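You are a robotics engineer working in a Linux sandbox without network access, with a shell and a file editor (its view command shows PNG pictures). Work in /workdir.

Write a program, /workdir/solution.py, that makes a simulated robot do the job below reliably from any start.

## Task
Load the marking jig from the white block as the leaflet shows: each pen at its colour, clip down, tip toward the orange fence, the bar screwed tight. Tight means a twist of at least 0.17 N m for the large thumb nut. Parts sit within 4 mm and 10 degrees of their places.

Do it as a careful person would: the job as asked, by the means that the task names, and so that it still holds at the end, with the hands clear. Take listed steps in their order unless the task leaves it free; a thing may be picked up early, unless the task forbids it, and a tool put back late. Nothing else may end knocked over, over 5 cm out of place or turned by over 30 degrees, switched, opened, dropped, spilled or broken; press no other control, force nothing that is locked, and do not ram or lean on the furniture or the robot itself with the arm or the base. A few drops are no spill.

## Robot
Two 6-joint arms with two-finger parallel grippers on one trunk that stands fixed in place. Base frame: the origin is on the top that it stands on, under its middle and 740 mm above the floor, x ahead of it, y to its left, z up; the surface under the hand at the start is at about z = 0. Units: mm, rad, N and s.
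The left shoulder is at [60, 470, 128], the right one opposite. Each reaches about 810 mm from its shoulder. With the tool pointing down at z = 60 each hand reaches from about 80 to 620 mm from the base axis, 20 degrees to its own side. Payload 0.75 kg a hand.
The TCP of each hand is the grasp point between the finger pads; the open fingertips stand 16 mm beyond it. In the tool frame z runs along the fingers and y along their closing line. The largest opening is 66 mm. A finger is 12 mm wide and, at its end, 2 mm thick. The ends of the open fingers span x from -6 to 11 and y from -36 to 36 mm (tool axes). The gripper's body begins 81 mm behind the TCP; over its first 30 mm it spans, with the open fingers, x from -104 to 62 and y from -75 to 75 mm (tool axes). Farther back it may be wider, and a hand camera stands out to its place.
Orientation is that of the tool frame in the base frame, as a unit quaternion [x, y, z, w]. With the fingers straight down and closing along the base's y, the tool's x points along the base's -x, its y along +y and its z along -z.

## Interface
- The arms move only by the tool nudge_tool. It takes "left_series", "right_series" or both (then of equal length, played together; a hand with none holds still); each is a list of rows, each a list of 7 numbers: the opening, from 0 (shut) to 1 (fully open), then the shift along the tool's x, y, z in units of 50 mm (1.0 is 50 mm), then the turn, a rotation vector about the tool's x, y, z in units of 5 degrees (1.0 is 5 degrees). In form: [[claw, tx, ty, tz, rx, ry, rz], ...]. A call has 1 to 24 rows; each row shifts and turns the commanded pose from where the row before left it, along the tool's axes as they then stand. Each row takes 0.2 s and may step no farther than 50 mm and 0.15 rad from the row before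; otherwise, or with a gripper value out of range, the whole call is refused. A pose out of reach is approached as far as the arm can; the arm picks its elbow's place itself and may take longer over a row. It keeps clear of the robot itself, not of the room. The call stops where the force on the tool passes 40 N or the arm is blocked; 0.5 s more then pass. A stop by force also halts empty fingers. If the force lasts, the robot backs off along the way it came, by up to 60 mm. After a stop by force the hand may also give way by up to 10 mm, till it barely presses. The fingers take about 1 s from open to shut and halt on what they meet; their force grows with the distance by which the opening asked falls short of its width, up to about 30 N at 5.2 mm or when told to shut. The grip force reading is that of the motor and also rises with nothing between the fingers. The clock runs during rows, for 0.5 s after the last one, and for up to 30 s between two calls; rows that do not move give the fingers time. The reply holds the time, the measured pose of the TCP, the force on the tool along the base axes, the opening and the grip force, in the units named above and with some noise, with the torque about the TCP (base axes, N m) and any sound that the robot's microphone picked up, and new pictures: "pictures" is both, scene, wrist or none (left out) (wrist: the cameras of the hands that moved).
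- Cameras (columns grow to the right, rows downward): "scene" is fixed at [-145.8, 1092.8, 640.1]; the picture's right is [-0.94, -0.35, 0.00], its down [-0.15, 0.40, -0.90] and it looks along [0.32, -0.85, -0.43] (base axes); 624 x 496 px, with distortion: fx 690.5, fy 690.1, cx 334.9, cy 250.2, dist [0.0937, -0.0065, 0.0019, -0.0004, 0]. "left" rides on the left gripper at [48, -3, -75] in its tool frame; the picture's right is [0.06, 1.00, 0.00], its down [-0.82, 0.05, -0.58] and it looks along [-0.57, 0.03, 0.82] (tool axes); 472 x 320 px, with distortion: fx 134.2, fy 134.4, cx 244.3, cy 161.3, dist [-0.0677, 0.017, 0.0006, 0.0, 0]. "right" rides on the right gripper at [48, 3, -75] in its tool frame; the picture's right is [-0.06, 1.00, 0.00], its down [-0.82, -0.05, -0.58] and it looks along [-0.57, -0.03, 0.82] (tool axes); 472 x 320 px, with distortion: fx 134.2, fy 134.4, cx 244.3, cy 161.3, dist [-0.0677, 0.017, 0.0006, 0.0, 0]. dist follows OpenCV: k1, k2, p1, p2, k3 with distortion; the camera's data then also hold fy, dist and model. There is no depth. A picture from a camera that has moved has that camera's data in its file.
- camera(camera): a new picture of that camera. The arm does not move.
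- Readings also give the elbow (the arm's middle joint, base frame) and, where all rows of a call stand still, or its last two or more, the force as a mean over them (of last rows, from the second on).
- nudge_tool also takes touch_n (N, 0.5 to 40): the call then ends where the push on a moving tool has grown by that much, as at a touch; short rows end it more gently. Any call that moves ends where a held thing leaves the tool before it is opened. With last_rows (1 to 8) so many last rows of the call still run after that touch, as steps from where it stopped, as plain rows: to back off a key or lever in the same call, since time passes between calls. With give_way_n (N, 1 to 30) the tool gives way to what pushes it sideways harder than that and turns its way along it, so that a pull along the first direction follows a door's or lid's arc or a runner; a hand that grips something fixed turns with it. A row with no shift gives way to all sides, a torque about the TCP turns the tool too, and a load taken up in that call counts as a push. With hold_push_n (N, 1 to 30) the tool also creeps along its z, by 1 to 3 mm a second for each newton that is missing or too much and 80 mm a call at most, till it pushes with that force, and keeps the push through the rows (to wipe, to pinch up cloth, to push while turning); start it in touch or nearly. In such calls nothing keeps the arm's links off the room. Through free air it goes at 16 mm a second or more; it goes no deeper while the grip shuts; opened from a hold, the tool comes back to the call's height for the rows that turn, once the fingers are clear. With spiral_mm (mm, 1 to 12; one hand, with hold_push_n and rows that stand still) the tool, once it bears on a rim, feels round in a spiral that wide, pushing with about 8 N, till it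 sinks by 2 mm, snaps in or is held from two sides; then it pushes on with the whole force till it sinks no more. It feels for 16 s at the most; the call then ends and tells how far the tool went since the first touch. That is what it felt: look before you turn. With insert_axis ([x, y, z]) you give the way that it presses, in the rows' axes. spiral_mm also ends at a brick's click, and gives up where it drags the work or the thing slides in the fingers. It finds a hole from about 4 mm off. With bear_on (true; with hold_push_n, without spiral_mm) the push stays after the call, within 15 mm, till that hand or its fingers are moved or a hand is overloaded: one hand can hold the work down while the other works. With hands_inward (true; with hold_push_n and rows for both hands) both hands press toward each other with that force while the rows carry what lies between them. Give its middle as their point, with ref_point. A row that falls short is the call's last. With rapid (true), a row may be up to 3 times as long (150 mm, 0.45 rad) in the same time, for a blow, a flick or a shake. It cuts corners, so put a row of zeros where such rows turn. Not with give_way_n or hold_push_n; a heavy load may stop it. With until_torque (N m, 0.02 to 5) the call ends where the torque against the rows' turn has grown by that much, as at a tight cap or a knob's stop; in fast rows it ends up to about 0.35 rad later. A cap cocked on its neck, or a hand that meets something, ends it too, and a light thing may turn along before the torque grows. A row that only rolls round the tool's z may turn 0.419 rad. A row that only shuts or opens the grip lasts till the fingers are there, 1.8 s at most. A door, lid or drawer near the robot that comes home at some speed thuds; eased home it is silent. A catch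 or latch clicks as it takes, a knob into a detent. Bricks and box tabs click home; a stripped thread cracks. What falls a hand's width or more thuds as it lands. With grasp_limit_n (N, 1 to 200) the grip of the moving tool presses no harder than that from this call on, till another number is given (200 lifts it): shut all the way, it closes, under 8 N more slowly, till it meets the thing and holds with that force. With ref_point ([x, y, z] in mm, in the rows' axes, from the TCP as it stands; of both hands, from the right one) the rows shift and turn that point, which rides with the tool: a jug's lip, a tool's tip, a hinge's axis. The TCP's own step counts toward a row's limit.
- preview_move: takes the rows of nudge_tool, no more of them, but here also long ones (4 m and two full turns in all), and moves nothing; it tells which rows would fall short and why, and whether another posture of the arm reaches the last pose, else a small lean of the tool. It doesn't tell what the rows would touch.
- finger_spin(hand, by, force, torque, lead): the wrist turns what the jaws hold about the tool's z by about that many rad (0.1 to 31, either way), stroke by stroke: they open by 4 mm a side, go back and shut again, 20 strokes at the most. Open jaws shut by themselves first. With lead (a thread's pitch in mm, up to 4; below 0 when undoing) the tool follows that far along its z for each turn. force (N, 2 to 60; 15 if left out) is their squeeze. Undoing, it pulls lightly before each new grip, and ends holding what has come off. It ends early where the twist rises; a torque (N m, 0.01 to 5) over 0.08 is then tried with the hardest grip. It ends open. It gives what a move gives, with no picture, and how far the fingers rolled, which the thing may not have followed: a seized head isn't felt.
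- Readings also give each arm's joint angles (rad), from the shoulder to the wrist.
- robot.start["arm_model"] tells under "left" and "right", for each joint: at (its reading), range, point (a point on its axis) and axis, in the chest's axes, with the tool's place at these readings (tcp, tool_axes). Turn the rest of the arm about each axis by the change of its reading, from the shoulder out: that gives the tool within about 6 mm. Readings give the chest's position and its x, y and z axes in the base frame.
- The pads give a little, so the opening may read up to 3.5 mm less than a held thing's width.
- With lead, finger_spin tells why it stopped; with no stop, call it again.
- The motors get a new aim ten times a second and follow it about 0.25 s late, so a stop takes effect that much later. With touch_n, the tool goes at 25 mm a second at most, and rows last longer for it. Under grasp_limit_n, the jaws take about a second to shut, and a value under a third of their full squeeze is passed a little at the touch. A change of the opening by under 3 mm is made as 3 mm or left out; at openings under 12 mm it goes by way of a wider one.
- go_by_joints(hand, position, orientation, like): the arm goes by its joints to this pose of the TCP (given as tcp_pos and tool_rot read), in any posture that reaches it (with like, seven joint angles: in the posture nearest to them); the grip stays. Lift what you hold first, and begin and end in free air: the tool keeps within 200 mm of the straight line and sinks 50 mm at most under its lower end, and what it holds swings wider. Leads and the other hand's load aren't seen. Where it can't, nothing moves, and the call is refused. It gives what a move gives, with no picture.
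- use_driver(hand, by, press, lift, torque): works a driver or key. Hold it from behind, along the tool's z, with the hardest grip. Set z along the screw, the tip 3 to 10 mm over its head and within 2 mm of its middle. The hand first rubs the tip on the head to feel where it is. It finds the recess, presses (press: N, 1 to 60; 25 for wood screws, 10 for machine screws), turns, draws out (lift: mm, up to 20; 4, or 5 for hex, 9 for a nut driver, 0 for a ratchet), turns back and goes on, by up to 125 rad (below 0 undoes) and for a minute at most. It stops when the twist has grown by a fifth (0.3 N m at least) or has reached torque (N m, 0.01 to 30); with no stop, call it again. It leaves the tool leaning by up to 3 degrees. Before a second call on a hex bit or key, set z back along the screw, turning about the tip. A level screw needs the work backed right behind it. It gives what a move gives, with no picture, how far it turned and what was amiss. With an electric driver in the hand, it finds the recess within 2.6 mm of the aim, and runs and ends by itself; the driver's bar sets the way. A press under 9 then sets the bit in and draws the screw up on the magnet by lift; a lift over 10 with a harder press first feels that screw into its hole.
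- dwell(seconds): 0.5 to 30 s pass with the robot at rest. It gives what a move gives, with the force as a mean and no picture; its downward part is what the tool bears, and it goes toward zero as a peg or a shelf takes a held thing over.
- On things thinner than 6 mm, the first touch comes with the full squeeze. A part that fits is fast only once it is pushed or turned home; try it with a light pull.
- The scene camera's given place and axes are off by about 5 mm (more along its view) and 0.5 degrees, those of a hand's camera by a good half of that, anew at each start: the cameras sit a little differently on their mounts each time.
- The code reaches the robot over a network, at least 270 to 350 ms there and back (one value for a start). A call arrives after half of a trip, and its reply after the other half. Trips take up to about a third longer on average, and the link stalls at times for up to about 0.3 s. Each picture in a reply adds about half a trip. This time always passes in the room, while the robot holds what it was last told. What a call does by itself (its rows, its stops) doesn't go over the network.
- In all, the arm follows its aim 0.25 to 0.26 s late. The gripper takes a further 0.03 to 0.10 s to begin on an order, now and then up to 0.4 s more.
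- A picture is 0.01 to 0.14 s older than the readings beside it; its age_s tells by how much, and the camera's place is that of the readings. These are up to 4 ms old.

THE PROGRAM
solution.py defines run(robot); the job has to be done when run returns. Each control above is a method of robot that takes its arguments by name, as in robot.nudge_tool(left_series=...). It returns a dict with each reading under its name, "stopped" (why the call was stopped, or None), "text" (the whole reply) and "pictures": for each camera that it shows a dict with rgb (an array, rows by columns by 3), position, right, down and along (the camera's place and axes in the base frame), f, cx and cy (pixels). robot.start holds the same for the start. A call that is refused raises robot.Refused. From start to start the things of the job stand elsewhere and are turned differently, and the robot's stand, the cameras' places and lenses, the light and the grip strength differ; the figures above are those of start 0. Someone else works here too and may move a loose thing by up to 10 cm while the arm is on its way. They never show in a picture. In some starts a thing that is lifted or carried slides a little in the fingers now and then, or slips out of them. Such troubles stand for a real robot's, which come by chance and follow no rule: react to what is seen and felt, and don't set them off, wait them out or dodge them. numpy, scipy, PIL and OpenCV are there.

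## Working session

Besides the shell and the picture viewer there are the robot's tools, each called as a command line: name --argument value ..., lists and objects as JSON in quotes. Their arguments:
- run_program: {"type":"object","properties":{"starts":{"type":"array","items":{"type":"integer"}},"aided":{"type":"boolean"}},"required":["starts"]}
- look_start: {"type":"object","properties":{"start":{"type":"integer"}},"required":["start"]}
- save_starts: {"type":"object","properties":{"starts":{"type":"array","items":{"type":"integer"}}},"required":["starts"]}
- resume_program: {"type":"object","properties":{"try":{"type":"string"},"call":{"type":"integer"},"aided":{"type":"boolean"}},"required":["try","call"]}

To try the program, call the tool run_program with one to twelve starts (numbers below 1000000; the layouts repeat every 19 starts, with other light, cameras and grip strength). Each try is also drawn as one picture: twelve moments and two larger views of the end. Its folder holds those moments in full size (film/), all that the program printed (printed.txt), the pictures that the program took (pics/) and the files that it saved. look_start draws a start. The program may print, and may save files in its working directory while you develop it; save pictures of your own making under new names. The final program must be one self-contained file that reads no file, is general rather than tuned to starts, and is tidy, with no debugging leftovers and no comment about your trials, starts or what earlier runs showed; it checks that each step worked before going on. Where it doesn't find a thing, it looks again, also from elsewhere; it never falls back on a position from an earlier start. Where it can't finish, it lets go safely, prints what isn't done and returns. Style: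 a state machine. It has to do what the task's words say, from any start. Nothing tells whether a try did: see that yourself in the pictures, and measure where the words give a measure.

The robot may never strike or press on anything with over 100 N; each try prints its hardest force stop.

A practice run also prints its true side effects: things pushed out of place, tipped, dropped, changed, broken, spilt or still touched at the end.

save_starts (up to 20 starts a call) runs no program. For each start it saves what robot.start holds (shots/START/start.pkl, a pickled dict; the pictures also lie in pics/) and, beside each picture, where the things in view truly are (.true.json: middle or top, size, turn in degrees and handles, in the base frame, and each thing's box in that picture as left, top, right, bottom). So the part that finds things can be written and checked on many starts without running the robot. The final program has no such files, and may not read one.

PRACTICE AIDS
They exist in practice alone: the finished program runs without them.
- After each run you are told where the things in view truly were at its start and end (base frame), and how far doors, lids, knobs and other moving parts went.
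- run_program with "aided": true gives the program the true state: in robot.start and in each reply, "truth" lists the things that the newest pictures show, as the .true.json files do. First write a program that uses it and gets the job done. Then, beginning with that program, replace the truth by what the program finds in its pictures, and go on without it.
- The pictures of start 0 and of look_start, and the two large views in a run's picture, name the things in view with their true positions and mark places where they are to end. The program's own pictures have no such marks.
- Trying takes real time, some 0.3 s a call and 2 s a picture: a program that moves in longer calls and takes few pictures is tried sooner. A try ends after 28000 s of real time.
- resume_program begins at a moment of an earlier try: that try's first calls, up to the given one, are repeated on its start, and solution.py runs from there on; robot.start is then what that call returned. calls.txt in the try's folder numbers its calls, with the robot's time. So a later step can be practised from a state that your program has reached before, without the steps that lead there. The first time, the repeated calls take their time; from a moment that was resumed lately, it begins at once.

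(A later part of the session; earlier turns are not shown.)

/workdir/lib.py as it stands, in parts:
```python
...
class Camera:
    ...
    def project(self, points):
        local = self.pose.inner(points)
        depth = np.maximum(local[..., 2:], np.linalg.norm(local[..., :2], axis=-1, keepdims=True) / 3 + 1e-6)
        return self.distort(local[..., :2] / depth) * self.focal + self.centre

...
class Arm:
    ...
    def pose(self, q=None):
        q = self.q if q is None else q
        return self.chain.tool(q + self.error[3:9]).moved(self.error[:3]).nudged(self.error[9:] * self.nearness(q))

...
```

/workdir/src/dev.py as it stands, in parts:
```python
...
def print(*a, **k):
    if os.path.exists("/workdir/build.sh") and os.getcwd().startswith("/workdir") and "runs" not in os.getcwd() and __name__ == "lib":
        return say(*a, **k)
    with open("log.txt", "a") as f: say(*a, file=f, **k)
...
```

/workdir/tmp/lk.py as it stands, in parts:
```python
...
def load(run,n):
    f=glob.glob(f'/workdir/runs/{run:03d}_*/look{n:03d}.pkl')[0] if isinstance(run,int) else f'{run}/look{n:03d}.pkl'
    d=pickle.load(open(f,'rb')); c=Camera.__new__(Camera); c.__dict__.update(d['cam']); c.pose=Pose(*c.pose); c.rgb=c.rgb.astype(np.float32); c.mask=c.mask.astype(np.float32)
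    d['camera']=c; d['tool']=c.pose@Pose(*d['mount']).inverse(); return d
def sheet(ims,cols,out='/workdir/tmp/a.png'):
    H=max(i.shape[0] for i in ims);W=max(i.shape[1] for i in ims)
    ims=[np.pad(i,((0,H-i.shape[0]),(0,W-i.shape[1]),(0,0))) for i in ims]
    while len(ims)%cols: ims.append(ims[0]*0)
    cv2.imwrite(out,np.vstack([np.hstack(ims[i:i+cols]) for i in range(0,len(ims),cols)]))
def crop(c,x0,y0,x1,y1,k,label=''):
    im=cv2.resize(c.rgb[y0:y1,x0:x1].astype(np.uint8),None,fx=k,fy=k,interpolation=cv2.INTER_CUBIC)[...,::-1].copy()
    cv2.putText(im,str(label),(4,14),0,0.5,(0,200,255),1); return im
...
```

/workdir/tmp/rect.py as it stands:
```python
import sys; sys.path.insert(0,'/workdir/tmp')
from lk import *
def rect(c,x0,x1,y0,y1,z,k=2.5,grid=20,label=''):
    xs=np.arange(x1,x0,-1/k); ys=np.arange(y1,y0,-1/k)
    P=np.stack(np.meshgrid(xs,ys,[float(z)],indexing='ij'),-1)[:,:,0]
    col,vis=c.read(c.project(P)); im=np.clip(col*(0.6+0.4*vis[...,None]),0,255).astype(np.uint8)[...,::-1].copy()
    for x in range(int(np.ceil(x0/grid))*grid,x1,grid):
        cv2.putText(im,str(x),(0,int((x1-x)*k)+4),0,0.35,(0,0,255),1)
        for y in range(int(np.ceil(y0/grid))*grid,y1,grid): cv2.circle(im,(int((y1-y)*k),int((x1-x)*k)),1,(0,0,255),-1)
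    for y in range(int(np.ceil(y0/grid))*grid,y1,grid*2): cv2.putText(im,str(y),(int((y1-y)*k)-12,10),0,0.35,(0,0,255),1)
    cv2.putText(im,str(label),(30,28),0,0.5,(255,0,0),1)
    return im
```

run_program --starts '[29,30,31,32,33,34,35,36,37]' --aided true

```text
start 29: the program ran to its end; ended at 78 s after 30 calls; force stops 0; side effects: none; picture: runs/014_start29/film.png
truly, at the start (base frame, mm): thick pen middle [301.0, 281.0, 76.0], turned 8.0 degrees; thick pen middle [259.0, 330.0, 76.0], turned -14.0 degrees; thick pen middle [385.0, 280.0, 76.0], turned 20.0 degrees; thick pen middle [385.0, 329.0, 76.0], turned 0.0 degrees; thick pen middle [259.0, 281.0, 76.0], turned -6.0 degrees; thick pen middle [301.0, 329.0, 76.0], turned 12.0 degrees; thick pen middle [427.0, 282.0, 76.0], turned -18.0 degrees; thick pen middle [343.0, 281.0, 76.0], turned 5.0 degrees; thick pen middle [427.0, 328.0, 76.0], turned 16.0 degrees; thick pen middle [343.0, 329.0, 76.0], turned -9.0 degrees; clamp bar middle [495.0, -64.0, 6.0], turned 90.0 degrees; large thumb nut middle [107.0, 93.0, 8.0], turned -113.0 degrees; large thumb nut middle [420.0, 100.0, 8.0], turned -38.0 degrees; pen grip middle [405.0, -395.0, 33.0], turned -70.0 degrees; pen grip middle [355.0, -395.0, 33.0], turned -90.0 degrees; ink refill middle [404.0, -336.0, 52.0], turned -90.0 degrees
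truly, at the end (base frame, mm): thick pen middle [301.0, 281.0, 76.0], turned 8.0 degrees; thick pen middle [259.0, 330.0, 76.0], turned -14.0 degrees; thick pen middle [385.0, 280.0, 76.0], turned 20.0 degrees; thick pen middle [385.0, 329.0, 76.0], turned 0.0 degrees; thick pen middle [259.0, 281.0, 76.0], turned -6.0 degrees; thick pen middle [301.0, 329.0, 76.0], turned 12.0 degrees; thick pen middle [427.0, 282.0, 76.0], turned -18.0 degrees; thick pen middle [343.0, 281.0, 76.0], turned 5.0 degrees; thick pen middle [427.0, 328.0, 76.0], turned 16.0 degrees; thick pen middle [343.0, 329.0, 76.0], turned -9.0 degrees; clamp bar middle [495.0, -64.0, 6.0], turned 90.0 degrees; large thumb nut middle [107.0, 93.0, 8.0], turned -113.0 degrees; large thumb nut middle [420.0, 100.0, 8.0], turned -38.0 degrees; ink refill middle [254.0, -336.0, 52.0], turned -90.0 degrees; ink refill middle [304.0, -336.0, 52.0], turned -90.0 degrees; ink refill middle [354.0, -336.0, 52.0], turned -90.0 degrees

start 30: the program ran to its end; ended at 76 s after 30 calls; force stops 0; side effects: none; picture: runs/014_start30/film.png
truly, at the start (base frame, mm): thick pen middle [301.0, 231.0, 76.0], turned 8.0 degrees; thick pen middle [259.0, 280.0, 76.0], turned -14.0 degrees; thick pen middle [385.0, 230.0, 76.0], turned 20.0 degrees; thick pen middle [385.0, 279.0, 76.0], turned 0.0 degrees; thick pen middle [259.0, 231.0, 76.0], turned -6.0 degrees; thick pen middle [301.0, 279.0, 76.0], turned 12.0 degrees; thick pen middle [427.0, 232.0, 76.0], turned -18.0 degrees; thick pen middle [343.0, 231.0, 76.0], turned 5.0 degrees; thick pen middle [427.0, 278.0, 76.0], turned 16.0 degrees; thick pen middle [343.0, 279.0, 76.0], turned -9.0 degrees; clamp bar middle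 [460.0, 0.0, 22.0], turned -90.0 degrees; large thumb nut middle [166.0, 106.0, 8.0], turned 107.0 degrees; large thumb nut middle [411.0, -169.0, 8.0], turned -38.0 degrees; leaflet middle [615.0, 104.0, 133.0], turned -91.0 degrees; ink refill middle [304.0, -386.0, 52.0], turned -90.0 degrees; ink refill middle [254.0, -386.0, 52.0], turned -90.0 degrees
truly, at the end (base frame, mm): thick pen middle [301.0, 231.0, 76.0], turned 8.0 degrees; thick pen middle [259.0, 280.0, 76.0], turned -14.0 degrees; thick pen middle [385.0, 230.0, 76.0], turned 20.0 degrees; thick pen middle [385.0, 279.0, 76.0], turned 0.0 degrees; thick pen middle [259.0, 231.0, 76.0], turned -6.0 degrees; thick pen middle [301.0, 279.0, 76.0], turned 12.0 degrees; thick pen middle [427.0, 232.0, 76.0], turned -18.0 degrees; thick pen middle [343.0, 231.0, 76.0], turned 5.0 degrees; thick pen middle [427.0, 278.0, 76.0], turned 16.0 degrees; thick pen middle [343.0, 279.0, 76.0], turned -9.0 degrees; clamp bar middle [460.0, 0.0, 22.0], turned -90.0 degrees; large thumb nut middle [166.0, 106.0, 8.0], turned 107.0 degrees; large thumb nut middle [411.0, -169.0, 8.0], turned -38.0 degrees; ink refill middle [254.0, -386.0, 52.0], turned -90.0 degrees; ink refill middle [304.0, -386.0, 52.0], turned -90.0 degrees; ink refill middle [354.0, -386.0, 52.0], turned -90.0 degrees

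start 31: the program ran to its end; ended at 89 s after 32 calls; force stops 0; side effects: none; picture: runs/014_start31/film.png
truly, at the start (base frame, mm): thick pen middle [251.0, 231.0, 76.0], turned 8.0 degrees; thick pen middle [209.0, 280.0, 76.0], turned -14.0 degrees; thick pen middle [335.0, 230.0, 76.0], turned 20.0 degrees; thick pen middle [335.0, 279.0, 76.0], turned 0.0 degrees; thick pen middle [209.0, 231.0, 76.0], turned -6.0 degrees; thick pen middle [251.0, 279.0, 76.0], turned 12.0 degrees; thick pen middle [377.0, 232.0, 76.0], turned -18.0 degrees; thick pen middle [293.0, 231.0, 76.0], turned 5.0 degrees; thick pen middle [377.0, 278.0, 76.0], turned 16.0 degrees; thick pen middle [293.0, 279.0, 76.0], turned -9.0 degrees; clamp bar middle [429.0, -112.0, 22.0], turned -91.0 degrees; large thumb nut middle [15.0, -86.0, 8.0], turned -17.0 degrees; large thumb nut middle [104.0, 39.0, 8.0], turned -96.0 degrees; pen grip middle [355.0, -445.0, 33.0], turned -70.0 degrees; ink refill middle [354.0, -386.0, 52.0], turned -90.0 degrees; pen grip middle [305.0, -445.0, 33.0], turned -90.0 degrees
truly, at the end (base frame, mm): thick pen middle [251.0, 231.0, 76.0], turned 8.0 degrees; thick pen middle [209.0, 280.0, 76.0], turned -14.0 degrees; thick pen middle [335.0, 230.0, 76.0], turned 20.0 degrees; thick pen middle [335.0, 279.0, 76.0], turned 0.0 degrees; thick pen middle [209.0, 231.0, 76.0], turned -6.0 degrees; thick pen middle [251.0, 279.0, 76.0], turned 12.0 degrees; thick pen middle [377.0, 232.0, 76.0], turned -18.0 degrees; thick pen middle [293.0, 231.0, 76.0], turned 5.0 degrees; thick pen middle [377.0, 278.0, 76.0], turned 16.0 degrees; thick pen middle [293.0, 279.0, 76.0], turned -9.0 degrees; clamp bar middle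 [429.0, -112.0, 22.0], turned -91.0 degrees; large thumb nut middle [15.0, -86.0, 8.0], turned -17.0 degrees; large thumb nut middle [104.0, 39.0, 8.0], turned -96.0 degrees; ink refill middle [204.0, -386.0, 52.0], turned -90.0 degrees; ink refill middle [254.0, -386.0, 52.0], turned -90.0 degrees; ink refill middle [304.0, -386.0, 52.0], turned -90.0 degrees

start 32: the program ran to its end; ended at 79 s after 30 calls; force stops 0; side effects: none; picture: runs/014_start32/film.png
truly, at the start (base frame, mm): thick pen middle [301.0, 231.0, 76.0], turned 8.0 degrees; thick pen middle [259.0, 280.0, 76.0], turned -14.0 degrees; thick pen middle [385.0, 230.0, 76.0], turned 20.0 degrees; thick pen middle [385.0, 279.0, 76.0], turned 0.0 degrees; thick pen middle [259.0, 231.0, 76.0], turned -6.0 degrees; thick pen middle [301.0, 279.0, 76.0], turned 12.0 degrees; thick pen middle [427.0, 232.0, 76.0], turned -18.0 degrees; thick pen middle [343.0, 231.0, 76.0], turned 5.0 degrees; thick pen middle [427.0, 278.0, 76.0], turned 16.0 degrees; thick pen middle [343.0, 279.0, 76.0], turned -9.0 degrees; clamp bar middle [460.0, 0.0, 22.0], turned -90.0 degrees; large thumb nut middle [449.0, -262.0, 8.0], turned 58.0 degrees; large thumb nut middle [91.0, -237.0, 8.0], turned 84.0 degrees; ink refill middle [404.0, -386.0, 52.0], turned -90.0 degrees; pen grip middle [405.0, -445.0, 33.0], turned -70.0 degrees; ink refill middle [354.0, -386.0, 52.0], turned -90.0 degrees
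truly, at the end (base frame, mm): thick pen middle [301.0, 231.0, 76.0], turned 8.0 degrees; thick pen middle [259.0, 280.0, 76.0], turned -14.0 degrees; thick pen middle [385.0, 230.0, 76.0], turned 20.0 degrees; thick pen middle [385.0, 279.0, 76.0], turned 0.0 degrees; thick pen middle [259.0, 231.0, 76.0], turned -6.0 degrees; thick pen middle [301.0, 279.0, 76.0], turned 12.0 degrees; thick pen middle [427.0, 232.0, 76.0], turned -18.0 degrees; thick pen middle [343.0, 231.0, 76.0], turned 5.0 degrees; thick pen middle [427.0, 278.0, 76.0], turned 16.0 degrees; thick pen middle [343.0, 279.0, 76.0], turned -9.0 degrees; clamp bar middle [460.0, 0.0, 22.0], turned -90.0 degrees; large thumb nut middle [449.0, -262.0, 8.0], turned 58.0 degrees; large thumb nut middle [91.0, -237.0, 8.0], turned 84.0 degrees; ink refill middle [254.0, -386.0, 52.0], turned -90.0 degrees; ink refill middle [304.0, -386.0, 52.0], turned -90.0 degrees; ink refill middle [354.0, -386.0, 52.0], turned -90.0 degrees

start 33: the program ran to its end; ended at 74 s after 30 calls; force stops 0; side effects: none; picture: runs/014_start33/film.png
truly, at the start (base frame, mm): thick pen middle [301.0, 231.0, 76.0], turned 8.0 degrees; thick pen middle [259.0, 280.0, 76.0], turned -14.0 degrees; thick pen middle [385.0, 230.0, 76.0], turned 20.0 degrees; thick pen middle [385.0, 279.0, 76.0], turned 0.0 degrees; thick pen middle [259.0, 231.0, 76.0], turned -6.0 degrees; thick pen middle [301.0, 279.0, 76.0], turned 12.0 degrees; thick pen middle [427.0, 232.0, 76.0], turned -18.0 degrees; thick pen middle [343.0, 231.0, 76.0], turned 5.0 degrees; thick pen middle [427.0, 278.0, 76.0], turned 16.0 degrees; thick pen middle [343.0, 279.0, 76.0], turned -9.0 degrees; clamp bar middle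 [460.0, 0.0, 22.0], turned -90.0 degrees; large thumb nut middle [178.0, -192.0, 8.0], turned -41.0 degrees; large thumb nut middle [247.0, -297.0, 8.0], turned -171.0 degrees; leaflet middle [609.0, 6.0, 133.0], turned -86.0 degrees; ink refill middle [304.0, -386.0, 52.0], turned -90.0 degrees; ink refill middle [254.0, -386.0, 52.0], turned -90.0 degrees
truly, at the end (base frame, mm): thick pen middle [301.0, 231.0, 76.0], turned 8.0 degrees; thick pen middle [259.0, 280.0, 76.0], turned -14.0 degrees; thick pen middle [385.0, 230.0, 76.0], turned 20.0 degrees; thick pen middle [385.0, 279.0, 76.0], turned 0.0 degrees; thick pen middle [259.0, 231.0, 76.0], turned -6.0 degrees; thick pen middle [301.0, 279.0, 76.0], turned 12.0 degrees; thick pen middle [427.0, 232.0, 76.0], turned -18.0 degrees; thick pen middle [343.0, 231.0, 76.0], turned 5.0 degrees; thick pen middle [427.0, 278.0, 76.0], turned 16.0 degrees; thick pen middle [343.0, 279.0, 76.0], turned -9.0 degrees; clamp bar middle [460.0, 0.0, 22.0], turned -90.0 degrees; large thumb nut middle [178.0, -192.0, 8.0], turned -41.0 degrees; large thumb nut middle [247.0, -297.0, 8.0], turned -171.0 degrees; ink refill middle [254.0, -386.0, 52.0], turned -90.0 degrees; ink refill middle [304.0, -386.0, 52.0], turned -90.0 degrees; ink refill middle [354.0, -386.0, 52.0], turned -90.0 degrees

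start 34: the program ran to its end; ended at 75 s after 30 calls; force stops 0; side effects: none; picture: runs/014_start34/film.png
truly, at the start (base frame, mm): thick pen middle [301.0, 231.0, 76.0], turned 8.0 degrees; thick pen middle [259.0, 280.0, 76.0], turned -14.0 degrees; thick pen middle [385.0, 230.0, 76.0], turned 20.0 degrees; thick pen middle [385.0, 279.0, 76.0], turned 0.0 degrees; thick pen middle [259.0, 231.0, 76.0], turned -6.0 degrees; thick pen middle [301.0, 279.0, 76.0], turned 12.0 degrees; thick pen middle [427.0, 232.0, 76.0], turned -18.0 degrees; thick pen middle [343.0, 231.0, 76.0], turned 5.0 degrees; thick pen middle [427.0, 278.0, 76.0], turned 16.0 degrees; thick pen middle [343.0, 279.0, 76.0], turned -9.0 degrees; clamp bar middle [448.0, 48.0, 22.0], turned -96.0 degrees; large thumb nut middle [191.0, -94.0, 8.0], turned 44.0 degrees; large thumb nut middle [116.0, -291.0, 8.0], turned -1.0 degrees; leaflet middle [618.0, 22.0, 133.0], turned -92.0 degrees; ink refill middle [304.0, -386.0, 52.0], turned -90.0 degrees; ink refill middle [254.0, -386.0, 52.0], turned -90.0 degrees
truly, at the end (base frame, mm): thick pen middle [301.0, 231.0, 76.0], turned 8.0 degrees; thick pen middle [259.0, 280.0, 76.0], turned -14.0 degrees; thick pen middle [385.0, 230.0, 76.0], turned 20.0 degrees; thick pen middle [385.0, 279.0, 76.0], turned 0.0 degrees; thick pen middle [259.0, 231.0, 76.0], turned -6.0 degrees; thick pen middle [301.0, 279.0, 76.0], turned 12.0 degrees; thick pen middle [427.0, 232.0, 76.0], turned -18.0 degrees; thick pen middle [343.0, 231.0, 76.0], turned 5.0 degrees; thick pen middle [427.0, 278.0, 76.0], turned 16.0 degrees; thick pen middle [343.0, 279.0, 76.0], turned -9.0 degrees; clamp bar middle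 [448.0, 48.0, 22.0], turned -96.0 degrees; large thumb nut middle [191.0, -94.0, 8.0], turned 44.0 degrees; large thumb nut middle [116.0, -291.0, 8.0], turned -1.0 degrees; ink refill middle [254.0, -386.0, 52.0], turned -90.0 degrees; ink refill middle [304.0, -386.0, 52.0], turned -90.0 degrees; ink refill middle [354.0, -386.0, 52.0], turned -90.0 degrees

start 35: the program ran to its end; ended at 72 s after 30 calls; force stops 0; side effects: none; picture: runs/014_start35/film.png
truly, at the start (base frame, mm): thick pen middle [301.0, 231.0, 76.0], turned 8.0 degrees; thick pen middle [259.0, 280.0, 76.0], turned -14.0 degrees; thick pen middle [385.0, 230.0, 76.0], turned 20.0 degrees; thick pen middle [385.0, 279.0, 76.0], turned 0.0 degrees; thick pen middle [259.0, 231.0, 76.0], turned -6.0 degrees; thick pen middle [301.0, 279.0, 76.0], turned 12.0 degrees; thick pen middle [427.0, 232.0, 76.0], turned -18.0 degrees; thick pen middle [343.0, 231.0, 76.0], turned 5.0 degrees; thick pen middle [427.0, 279.0, 76.0], turned 16.0 degrees; thick pen middle [343.0, 280.0, 76.0], turned -9.0 degrees; clamp bar middle [441.0, -26.0, 15.0], turned -104.0 degrees; large thumb nut middle [308.0, -294.0, 8.0], turned 17.0 degrees; large thumb nut middle [136.0, -274.0, 8.0], turned -45.0 degrees; leaflet middle [611.0, 35.0, 133.0], turned -91.0 degrees; ink refill middle [304.0, -386.0, 52.0], turned -90.0 degrees; ink refill middle [254.0, -386.0, 52.0], turned -90.0 degrees
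truly, at the end (base frame, mm): thick pen middle [301.0, 231.0, 76.0], turned 8.0 degrees; thick pen middle [259.0, 280.0, 76.0], turned -14.0 degrees; thick pen middle [385.0, 230.0, 76.0], turned 20.0 degrees; thick pen middle [385.0, 279.0, 76.0], turned 0.0 degrees; thick pen middle [259.0, 231.0, 76.0], turned -6.0 degrees; thick pen middle [301.0, 279.0, 76.0], turned 12.0 degrees; thick pen middle [427.0, 232.0, 76.0], turned -18.0 degrees; thick pen middle [343.0, 231.0, 76.0], turned 5.0 degrees; thick pen middle [427.0, 279.0, 76.0], turned 16.0 degrees; thick pen middle [343.0, 280.0, 76.0], turned -9.0 degrees; clamp bar middle [441.0, -26.0, 15.0], turned -104.0 degrees; large thumb nut middle [308.0, -294.0, 8.0], turned 17.0 degrees; large thumb nut middle [136.0, -274.0, 8.0], turned -45.0 degrees; ink refill middle [304.0, -386.0, 52.0], turned -90.0 degrees; ink refill middle [354.0, -386.0, 52.0], turned -90.0 degrees; pen grip middle [255.0, -445.0, 33.0], turned -80.0 degrees

start 36: the program ran to its end; ended at 76 s after 30 calls; force stops 0; side effects: none; picture: runs/014_start36/film.png
truly, at the start (base frame, mm): thick pen middle [301.0, 231.0, 76.0], turned 8.0 degrees; thick pen middle [259.0, 280.0, 76.0], turned -14.0 degrees; thick pen middle [385.0, 230.0, 76.0], turned 20.0 degrees; thick pen middle [385.0, 279.0, 76.0], turned 0.0 degrees; thick pen middle [259.0, 231.0, 76.0], turned -6.0 degrees; thick pen middle [301.0, 279.0, 76.0], turned 12.0 degrees; thick pen middle [427.0, 232.0, 76.0], turned -18.0 degrees; thick pen middle [343.0, 231.0, 76.0], turned 5.0 degrees; thick pen middle [427.0, 278.0, 76.0], turned 16.0 degrees; thick pen middle [343.0, 279.0, 76.0], turned -9.0 degrees; clamp bar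 middle [460.0, 0.0, 22.0], turned -90.0 degrees; large thumb nut middle [421.0, -193.0, 8.0], turned 173.0 degrees; large thumb nut middle [335.0, -181.0, 13.0], turned 165.0 degrees; leaflet middle [605.0, 75.0, 133.0], turned -95.0 degrees; ink refill middle [304.0, -386.0, 52.0], turned -90.0 degrees; ink refill middle [254.0, -386.0, 52.0], turned -90.0 degrees
truly, at the end (base frame, mm): thick pen middle [301.0, 231.0, 76.0], turned 8.0 degrees; thick pen middle [259.0, 280.0, 76.0], turned -14.0 degrees; thick pen middle [385.0, 230.0, 76.0], turned 20.0 degrees; thick pen middle [385.0, 279.0, 76.0], turned 0.0 degrees; thick pen middle [259.0, 231.0, 76.0], turned -6.0 degrees; thick pen middle [301.0, 279.0, 76.0], turned 12.0 degrees; thick pen middle [427.0, 232.0, 76.0], turned -18.0 degrees; thick pen middle [343.0, 231.0, 76.0], turned 5.0 degrees; thick pen middle [427.0, 278.0, 76.0], turned 16.0 degrees; thick pen middle [343.0, 279.0, 76.0], turned -9.0 degrees; clamp bar middle [460.0, 0.0, 22.0], turned -90.0 degrees; large thumb nut middle [421.0, -193.0, 8.0], turned 173.0 degrees; large thumb nut middle [335.0, -181.0, 13.0], turned 165.0 degrees; ink refill middle [354.0, -386.0, 52.0], turned -90.0 degrees; pen grip middle [255.0, -445.0, 33.0], turned -80.0 degrees; pen grip middle [305.0, -445.0, 33.0], turned -60.0 degrees

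start 37: the program ran to its end; ended at 79 s after 30 calls; force stops 0; side effects: none; picture: runs/014_start37/film.png
truly, at the start (base frame, mm): thick pen middle [301.0, 231.0, 76.0], turned 8.0 degrees; thick pen middle [259.0, 280.0, 76.0], turned -14.0 degrees; thick pen middle [385.0, 230.0, 76.0], turned 20.0 degrees; thick pen middle [385.0, 279.0, 76.0], turned 0.0 degrees; thick pen middle [259.0, 231.0, 76.0], turned -6.0 degrees; thick pen middle [301.0, 279.0, 76.0], turned 12.0 degrees; thick pen middle [427.0, 232.0, 76.0], turned -18.0 degrees; thick pen middle [343.0, 231.0, 76.0], turned 5.0 degrees; thick pen middle [427.0, 278.0, 76.0], turned 16.0 degrees; thick pen middle [343.0, 279.0, 76.0], turned -9.0 degrees; clamp bar middle [460.0, 0.0, 22.0], turned -90.0 degrees; large thumb nut middle [157.0, -77.0, 8.0], turned -111.0 degrees; large thumb nut middle [191.0, -202.0, 8.0], turned 109.0 degrees; pen grip middle [405.0, -445.0, 33.0], turned -70.0 degrees; ink refill middle [404.0, -386.0, 52.0], turned -90.0 degrees; pen grip middle [355.0, -445.0, 33.0], turned -90.0 degrees
truly, at the end (base frame, mm): thick pen middle [301.0, 231.0, 76.0], turned 8.0 degrees; thick pen middle [259.0, 280.0, 76.0], turned -14.0 degrees; thick pen middle [385.0, 230.0, 76.0], turned 20.0 degrees; thick pen middle [385.0, 279.0, 76.0], turned 0.0 degrees; thick pen middle [259.0, 231.0, 76.0], turned -6.0 degrees; thick pen middle [301.0, 279.0, 76.0], turned 12.0 degrees; thick pen middle [427.0, 232.0, 76.0], turned -18.0 degrees; thick pen middle [343.0, 231.0, 76.0], turned 5.0 degrees; thick pen middle [427.0, 278.0, 76.0], turned 16.0 degrees; thick pen middle [343.0, 279.0, 76.0], turned -9.0 degrees; clamp bar middle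 [460.0, 0.0, 22.0], turned -90.0 degrees; large thumb nut middle [157.0, -77.0, 8.0], turned -111.0 degrees; large thumb nut middle [191.0, -202.0, 8.0], turned 109.0 degrees; ink refill middle [254.0, -386.0, 52.0], turned -90.0 degrees; ink refill middle [304.0, -386.0, 52.0], turned -90.0 degrees; ink refill middle [354.0, -386.0, 52.0], turned -90.0 degrees
```

```bash
cd /workdir && cat > tmp/ds.py <<'E'
import sys; sys.path.insert(0,'/workdir/tmp')
from rect import *
RUNS={int(d.split('start')[1])%19:d for d in sorted(glob.glob('/workdir/runs/01[34]_start*'))}
def seen(L):
    n,off,ts=pickle.load(open(RUNS[L]+'/seen.pkl','rb'))
    return [(t['name'],np.array(t['centre'])-off,t) for t in ts]
E
python3 - <<'E'
import sys; sys.path.insert(0,'/workdir/tmp')
from ds import *
sheet([crop(load(RUNS[L],n)['camera'],0,0,472,260,1.05,f'{L}/{n}') for L in (10,17) for n in (3,4,5,6,7,8,9,10,11)],3)
E
```

```text
(no output)
```

View /workdir/tmp/a.png

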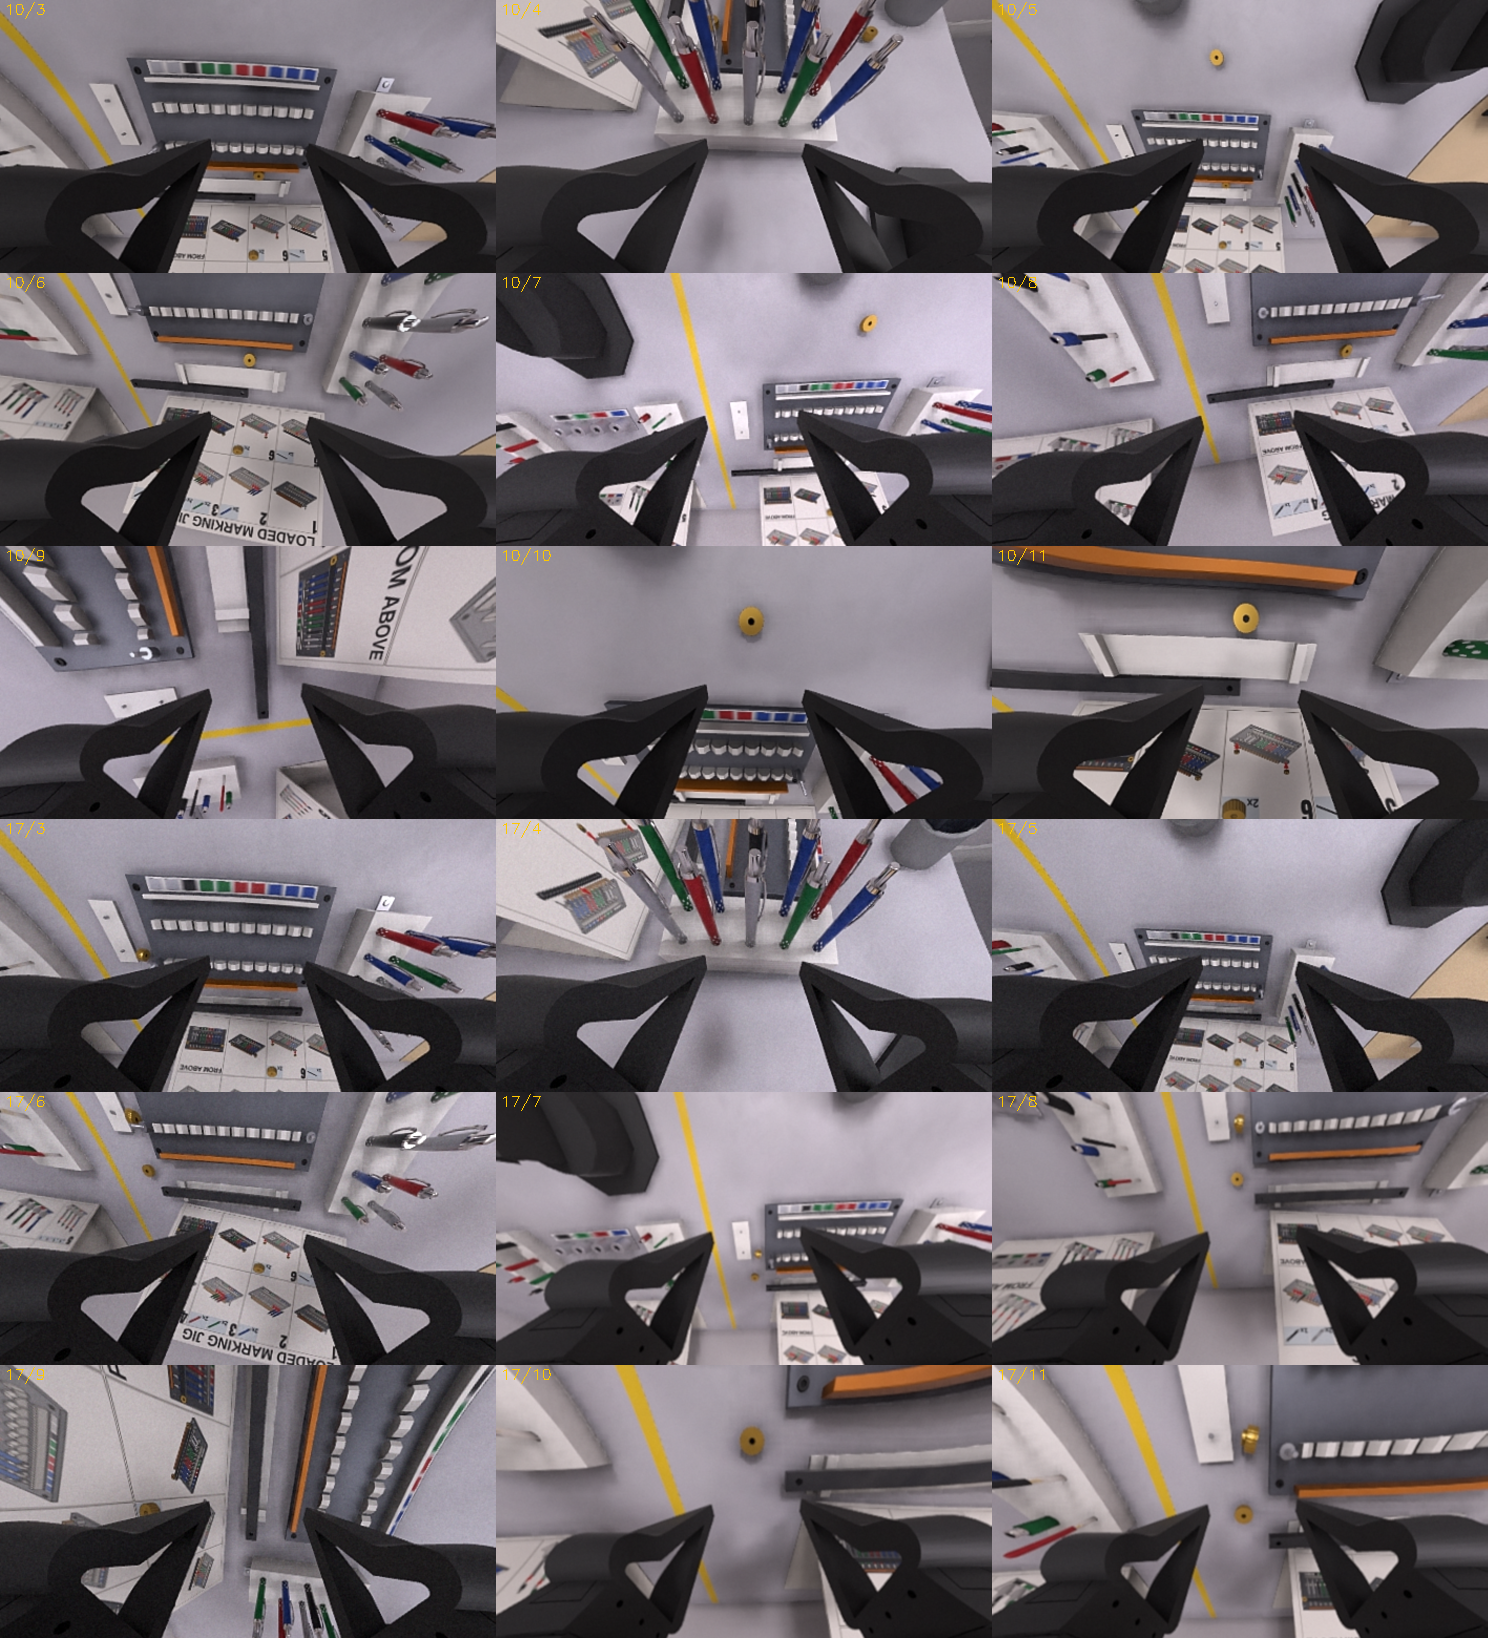

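```bash
cd /workdir && python3 - <<'E'
import sys; sys.path.insert(0,'/workdir/tmp')
from ds import *
ims=[]
for L,n in ((17,11),(17,8),(17,10),(17,6),(17,3)):
    c=load(RUNS[L],n)['camera']; print(c.pose.p)
    ims.append(rect(c,305,365,-211,-151,12.5,5,10,f'{L}/{n}'))
for L,n,p in ((3,10,(310,-217,16)),(3,7,(310,-217,16)),(11,3,(166,106,8)),(10,11,(420,50,8)),(10,4,(107,43,8))):
    c=load(RUNS[L],n)['camera']; u,v=c.project(np.array(p,float)).astype(int); v=max(v,20)
    ims.append(crop(c,u-20,v-20,u+20,v+20,7.5,f'{L}/{n}'))
R='/workdir/runs/008_start18'
for n in (10,11,13,14,15):
    ims.append(crop(load(R,n)['camera'],194,110,294,210,3,n))
sheet(ims,5)
for L in (17,3): print([(n,p,t) for n,p,t in seen(L) if 'nut' in n])
E
```

```text
[ 335.09 -181.46  180.86]
[ 401.8  -167.44  336.78]
[ 418.53 -193.15  177.85]
[354.64 113.12 330.99]
[226.02  37.1  268.48]
[('large thumb nut', array([ 421., -193.,    8.]), {'name': 'large thumb nut', 'centre': [421.0, -193.0, 8.0], 'size': [25.0, 25.0, 15.0], 'yaw': 173.0, 'tilt': 0, 'foot_top_z': [0.0, 15.0]}), ('large thumb nut', array([ 335., -181.,   13.]), {'name': 'large thumb nut', 'centre': [335.0, -181.0, 13.0], 'size': [25.0, 25.0, 15.0], 'yaw': 165.0, 'tilt': 90, 'foot_top_z': [-4.0, 29.0]})]
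[('large thumb nut', array([ 310., -217.,   16.]), {'name': 'large thumb nut', 'centre': [310.0, -217.0, 16.0], 'size': [25.0, 25.0, 15.0], 'yaw': -152.0, 'tilt': 0, 'foot_top_z': [8.0, 23.0]}), ('large thumb nut', array([ 111., -116.,    8.]), {'name': 'large thumb nut', 'centre': [111.0, -116.0, 8.0], 'size': [25.0, 25.0, 15.0], 'yaw': 168.0, 'tilt': 0, 'foot_top_z': [0.0, 15.0]})]
```

View /workdir/tmp/a.png

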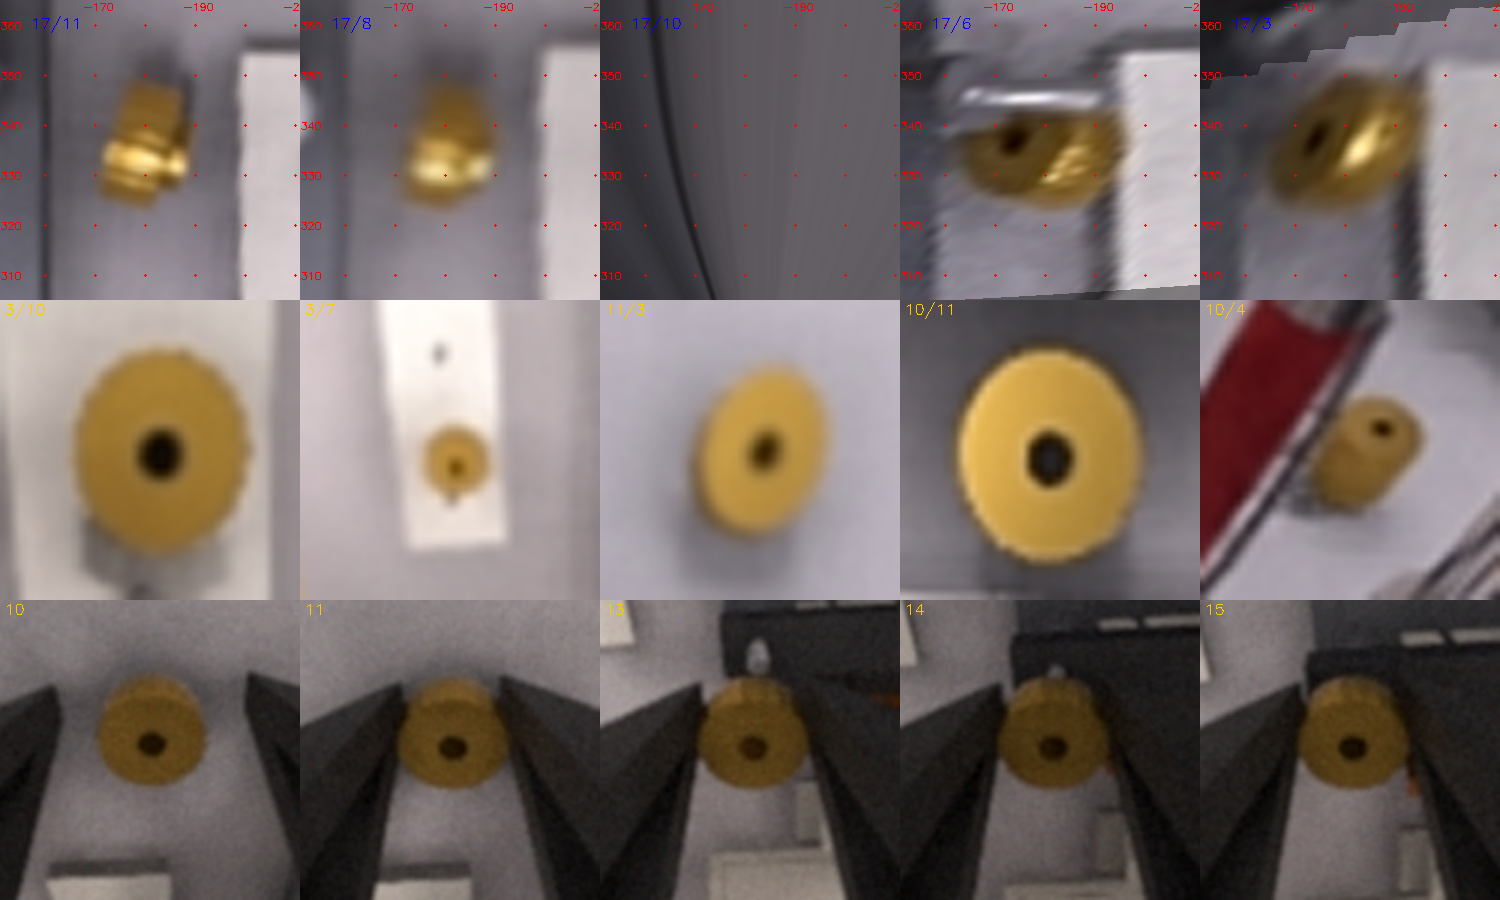

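```bash
cd /workdir && python3 - <<'E'
import sys; sys.path.insert(0,'/workdir/tmp')
from ds import *
ims=[]
c=load(RUNS[10],11)['camera']; print(c.pose.p)
ims.append(rect(c,400,530,-150,150,8,4,10,'10/11'))
c=load('/workdir/runs/008_start18',5)['camera']; print(c.pose.p)
ims.append(rect(c,400,530,-150,150,8,4,10,'8/5'))
c=load('/workdir/runs/008_start18',3)['camera']; print(c.pose.p)
ims.append(rect(c,430,490,-120,180,28,4,10,'8/3'))
sheet(ims,1)
E
```

```text
[422.26  51.62 177.13]
[350.83   2.44 177.83]
[467.1    5.86 149.35]
```

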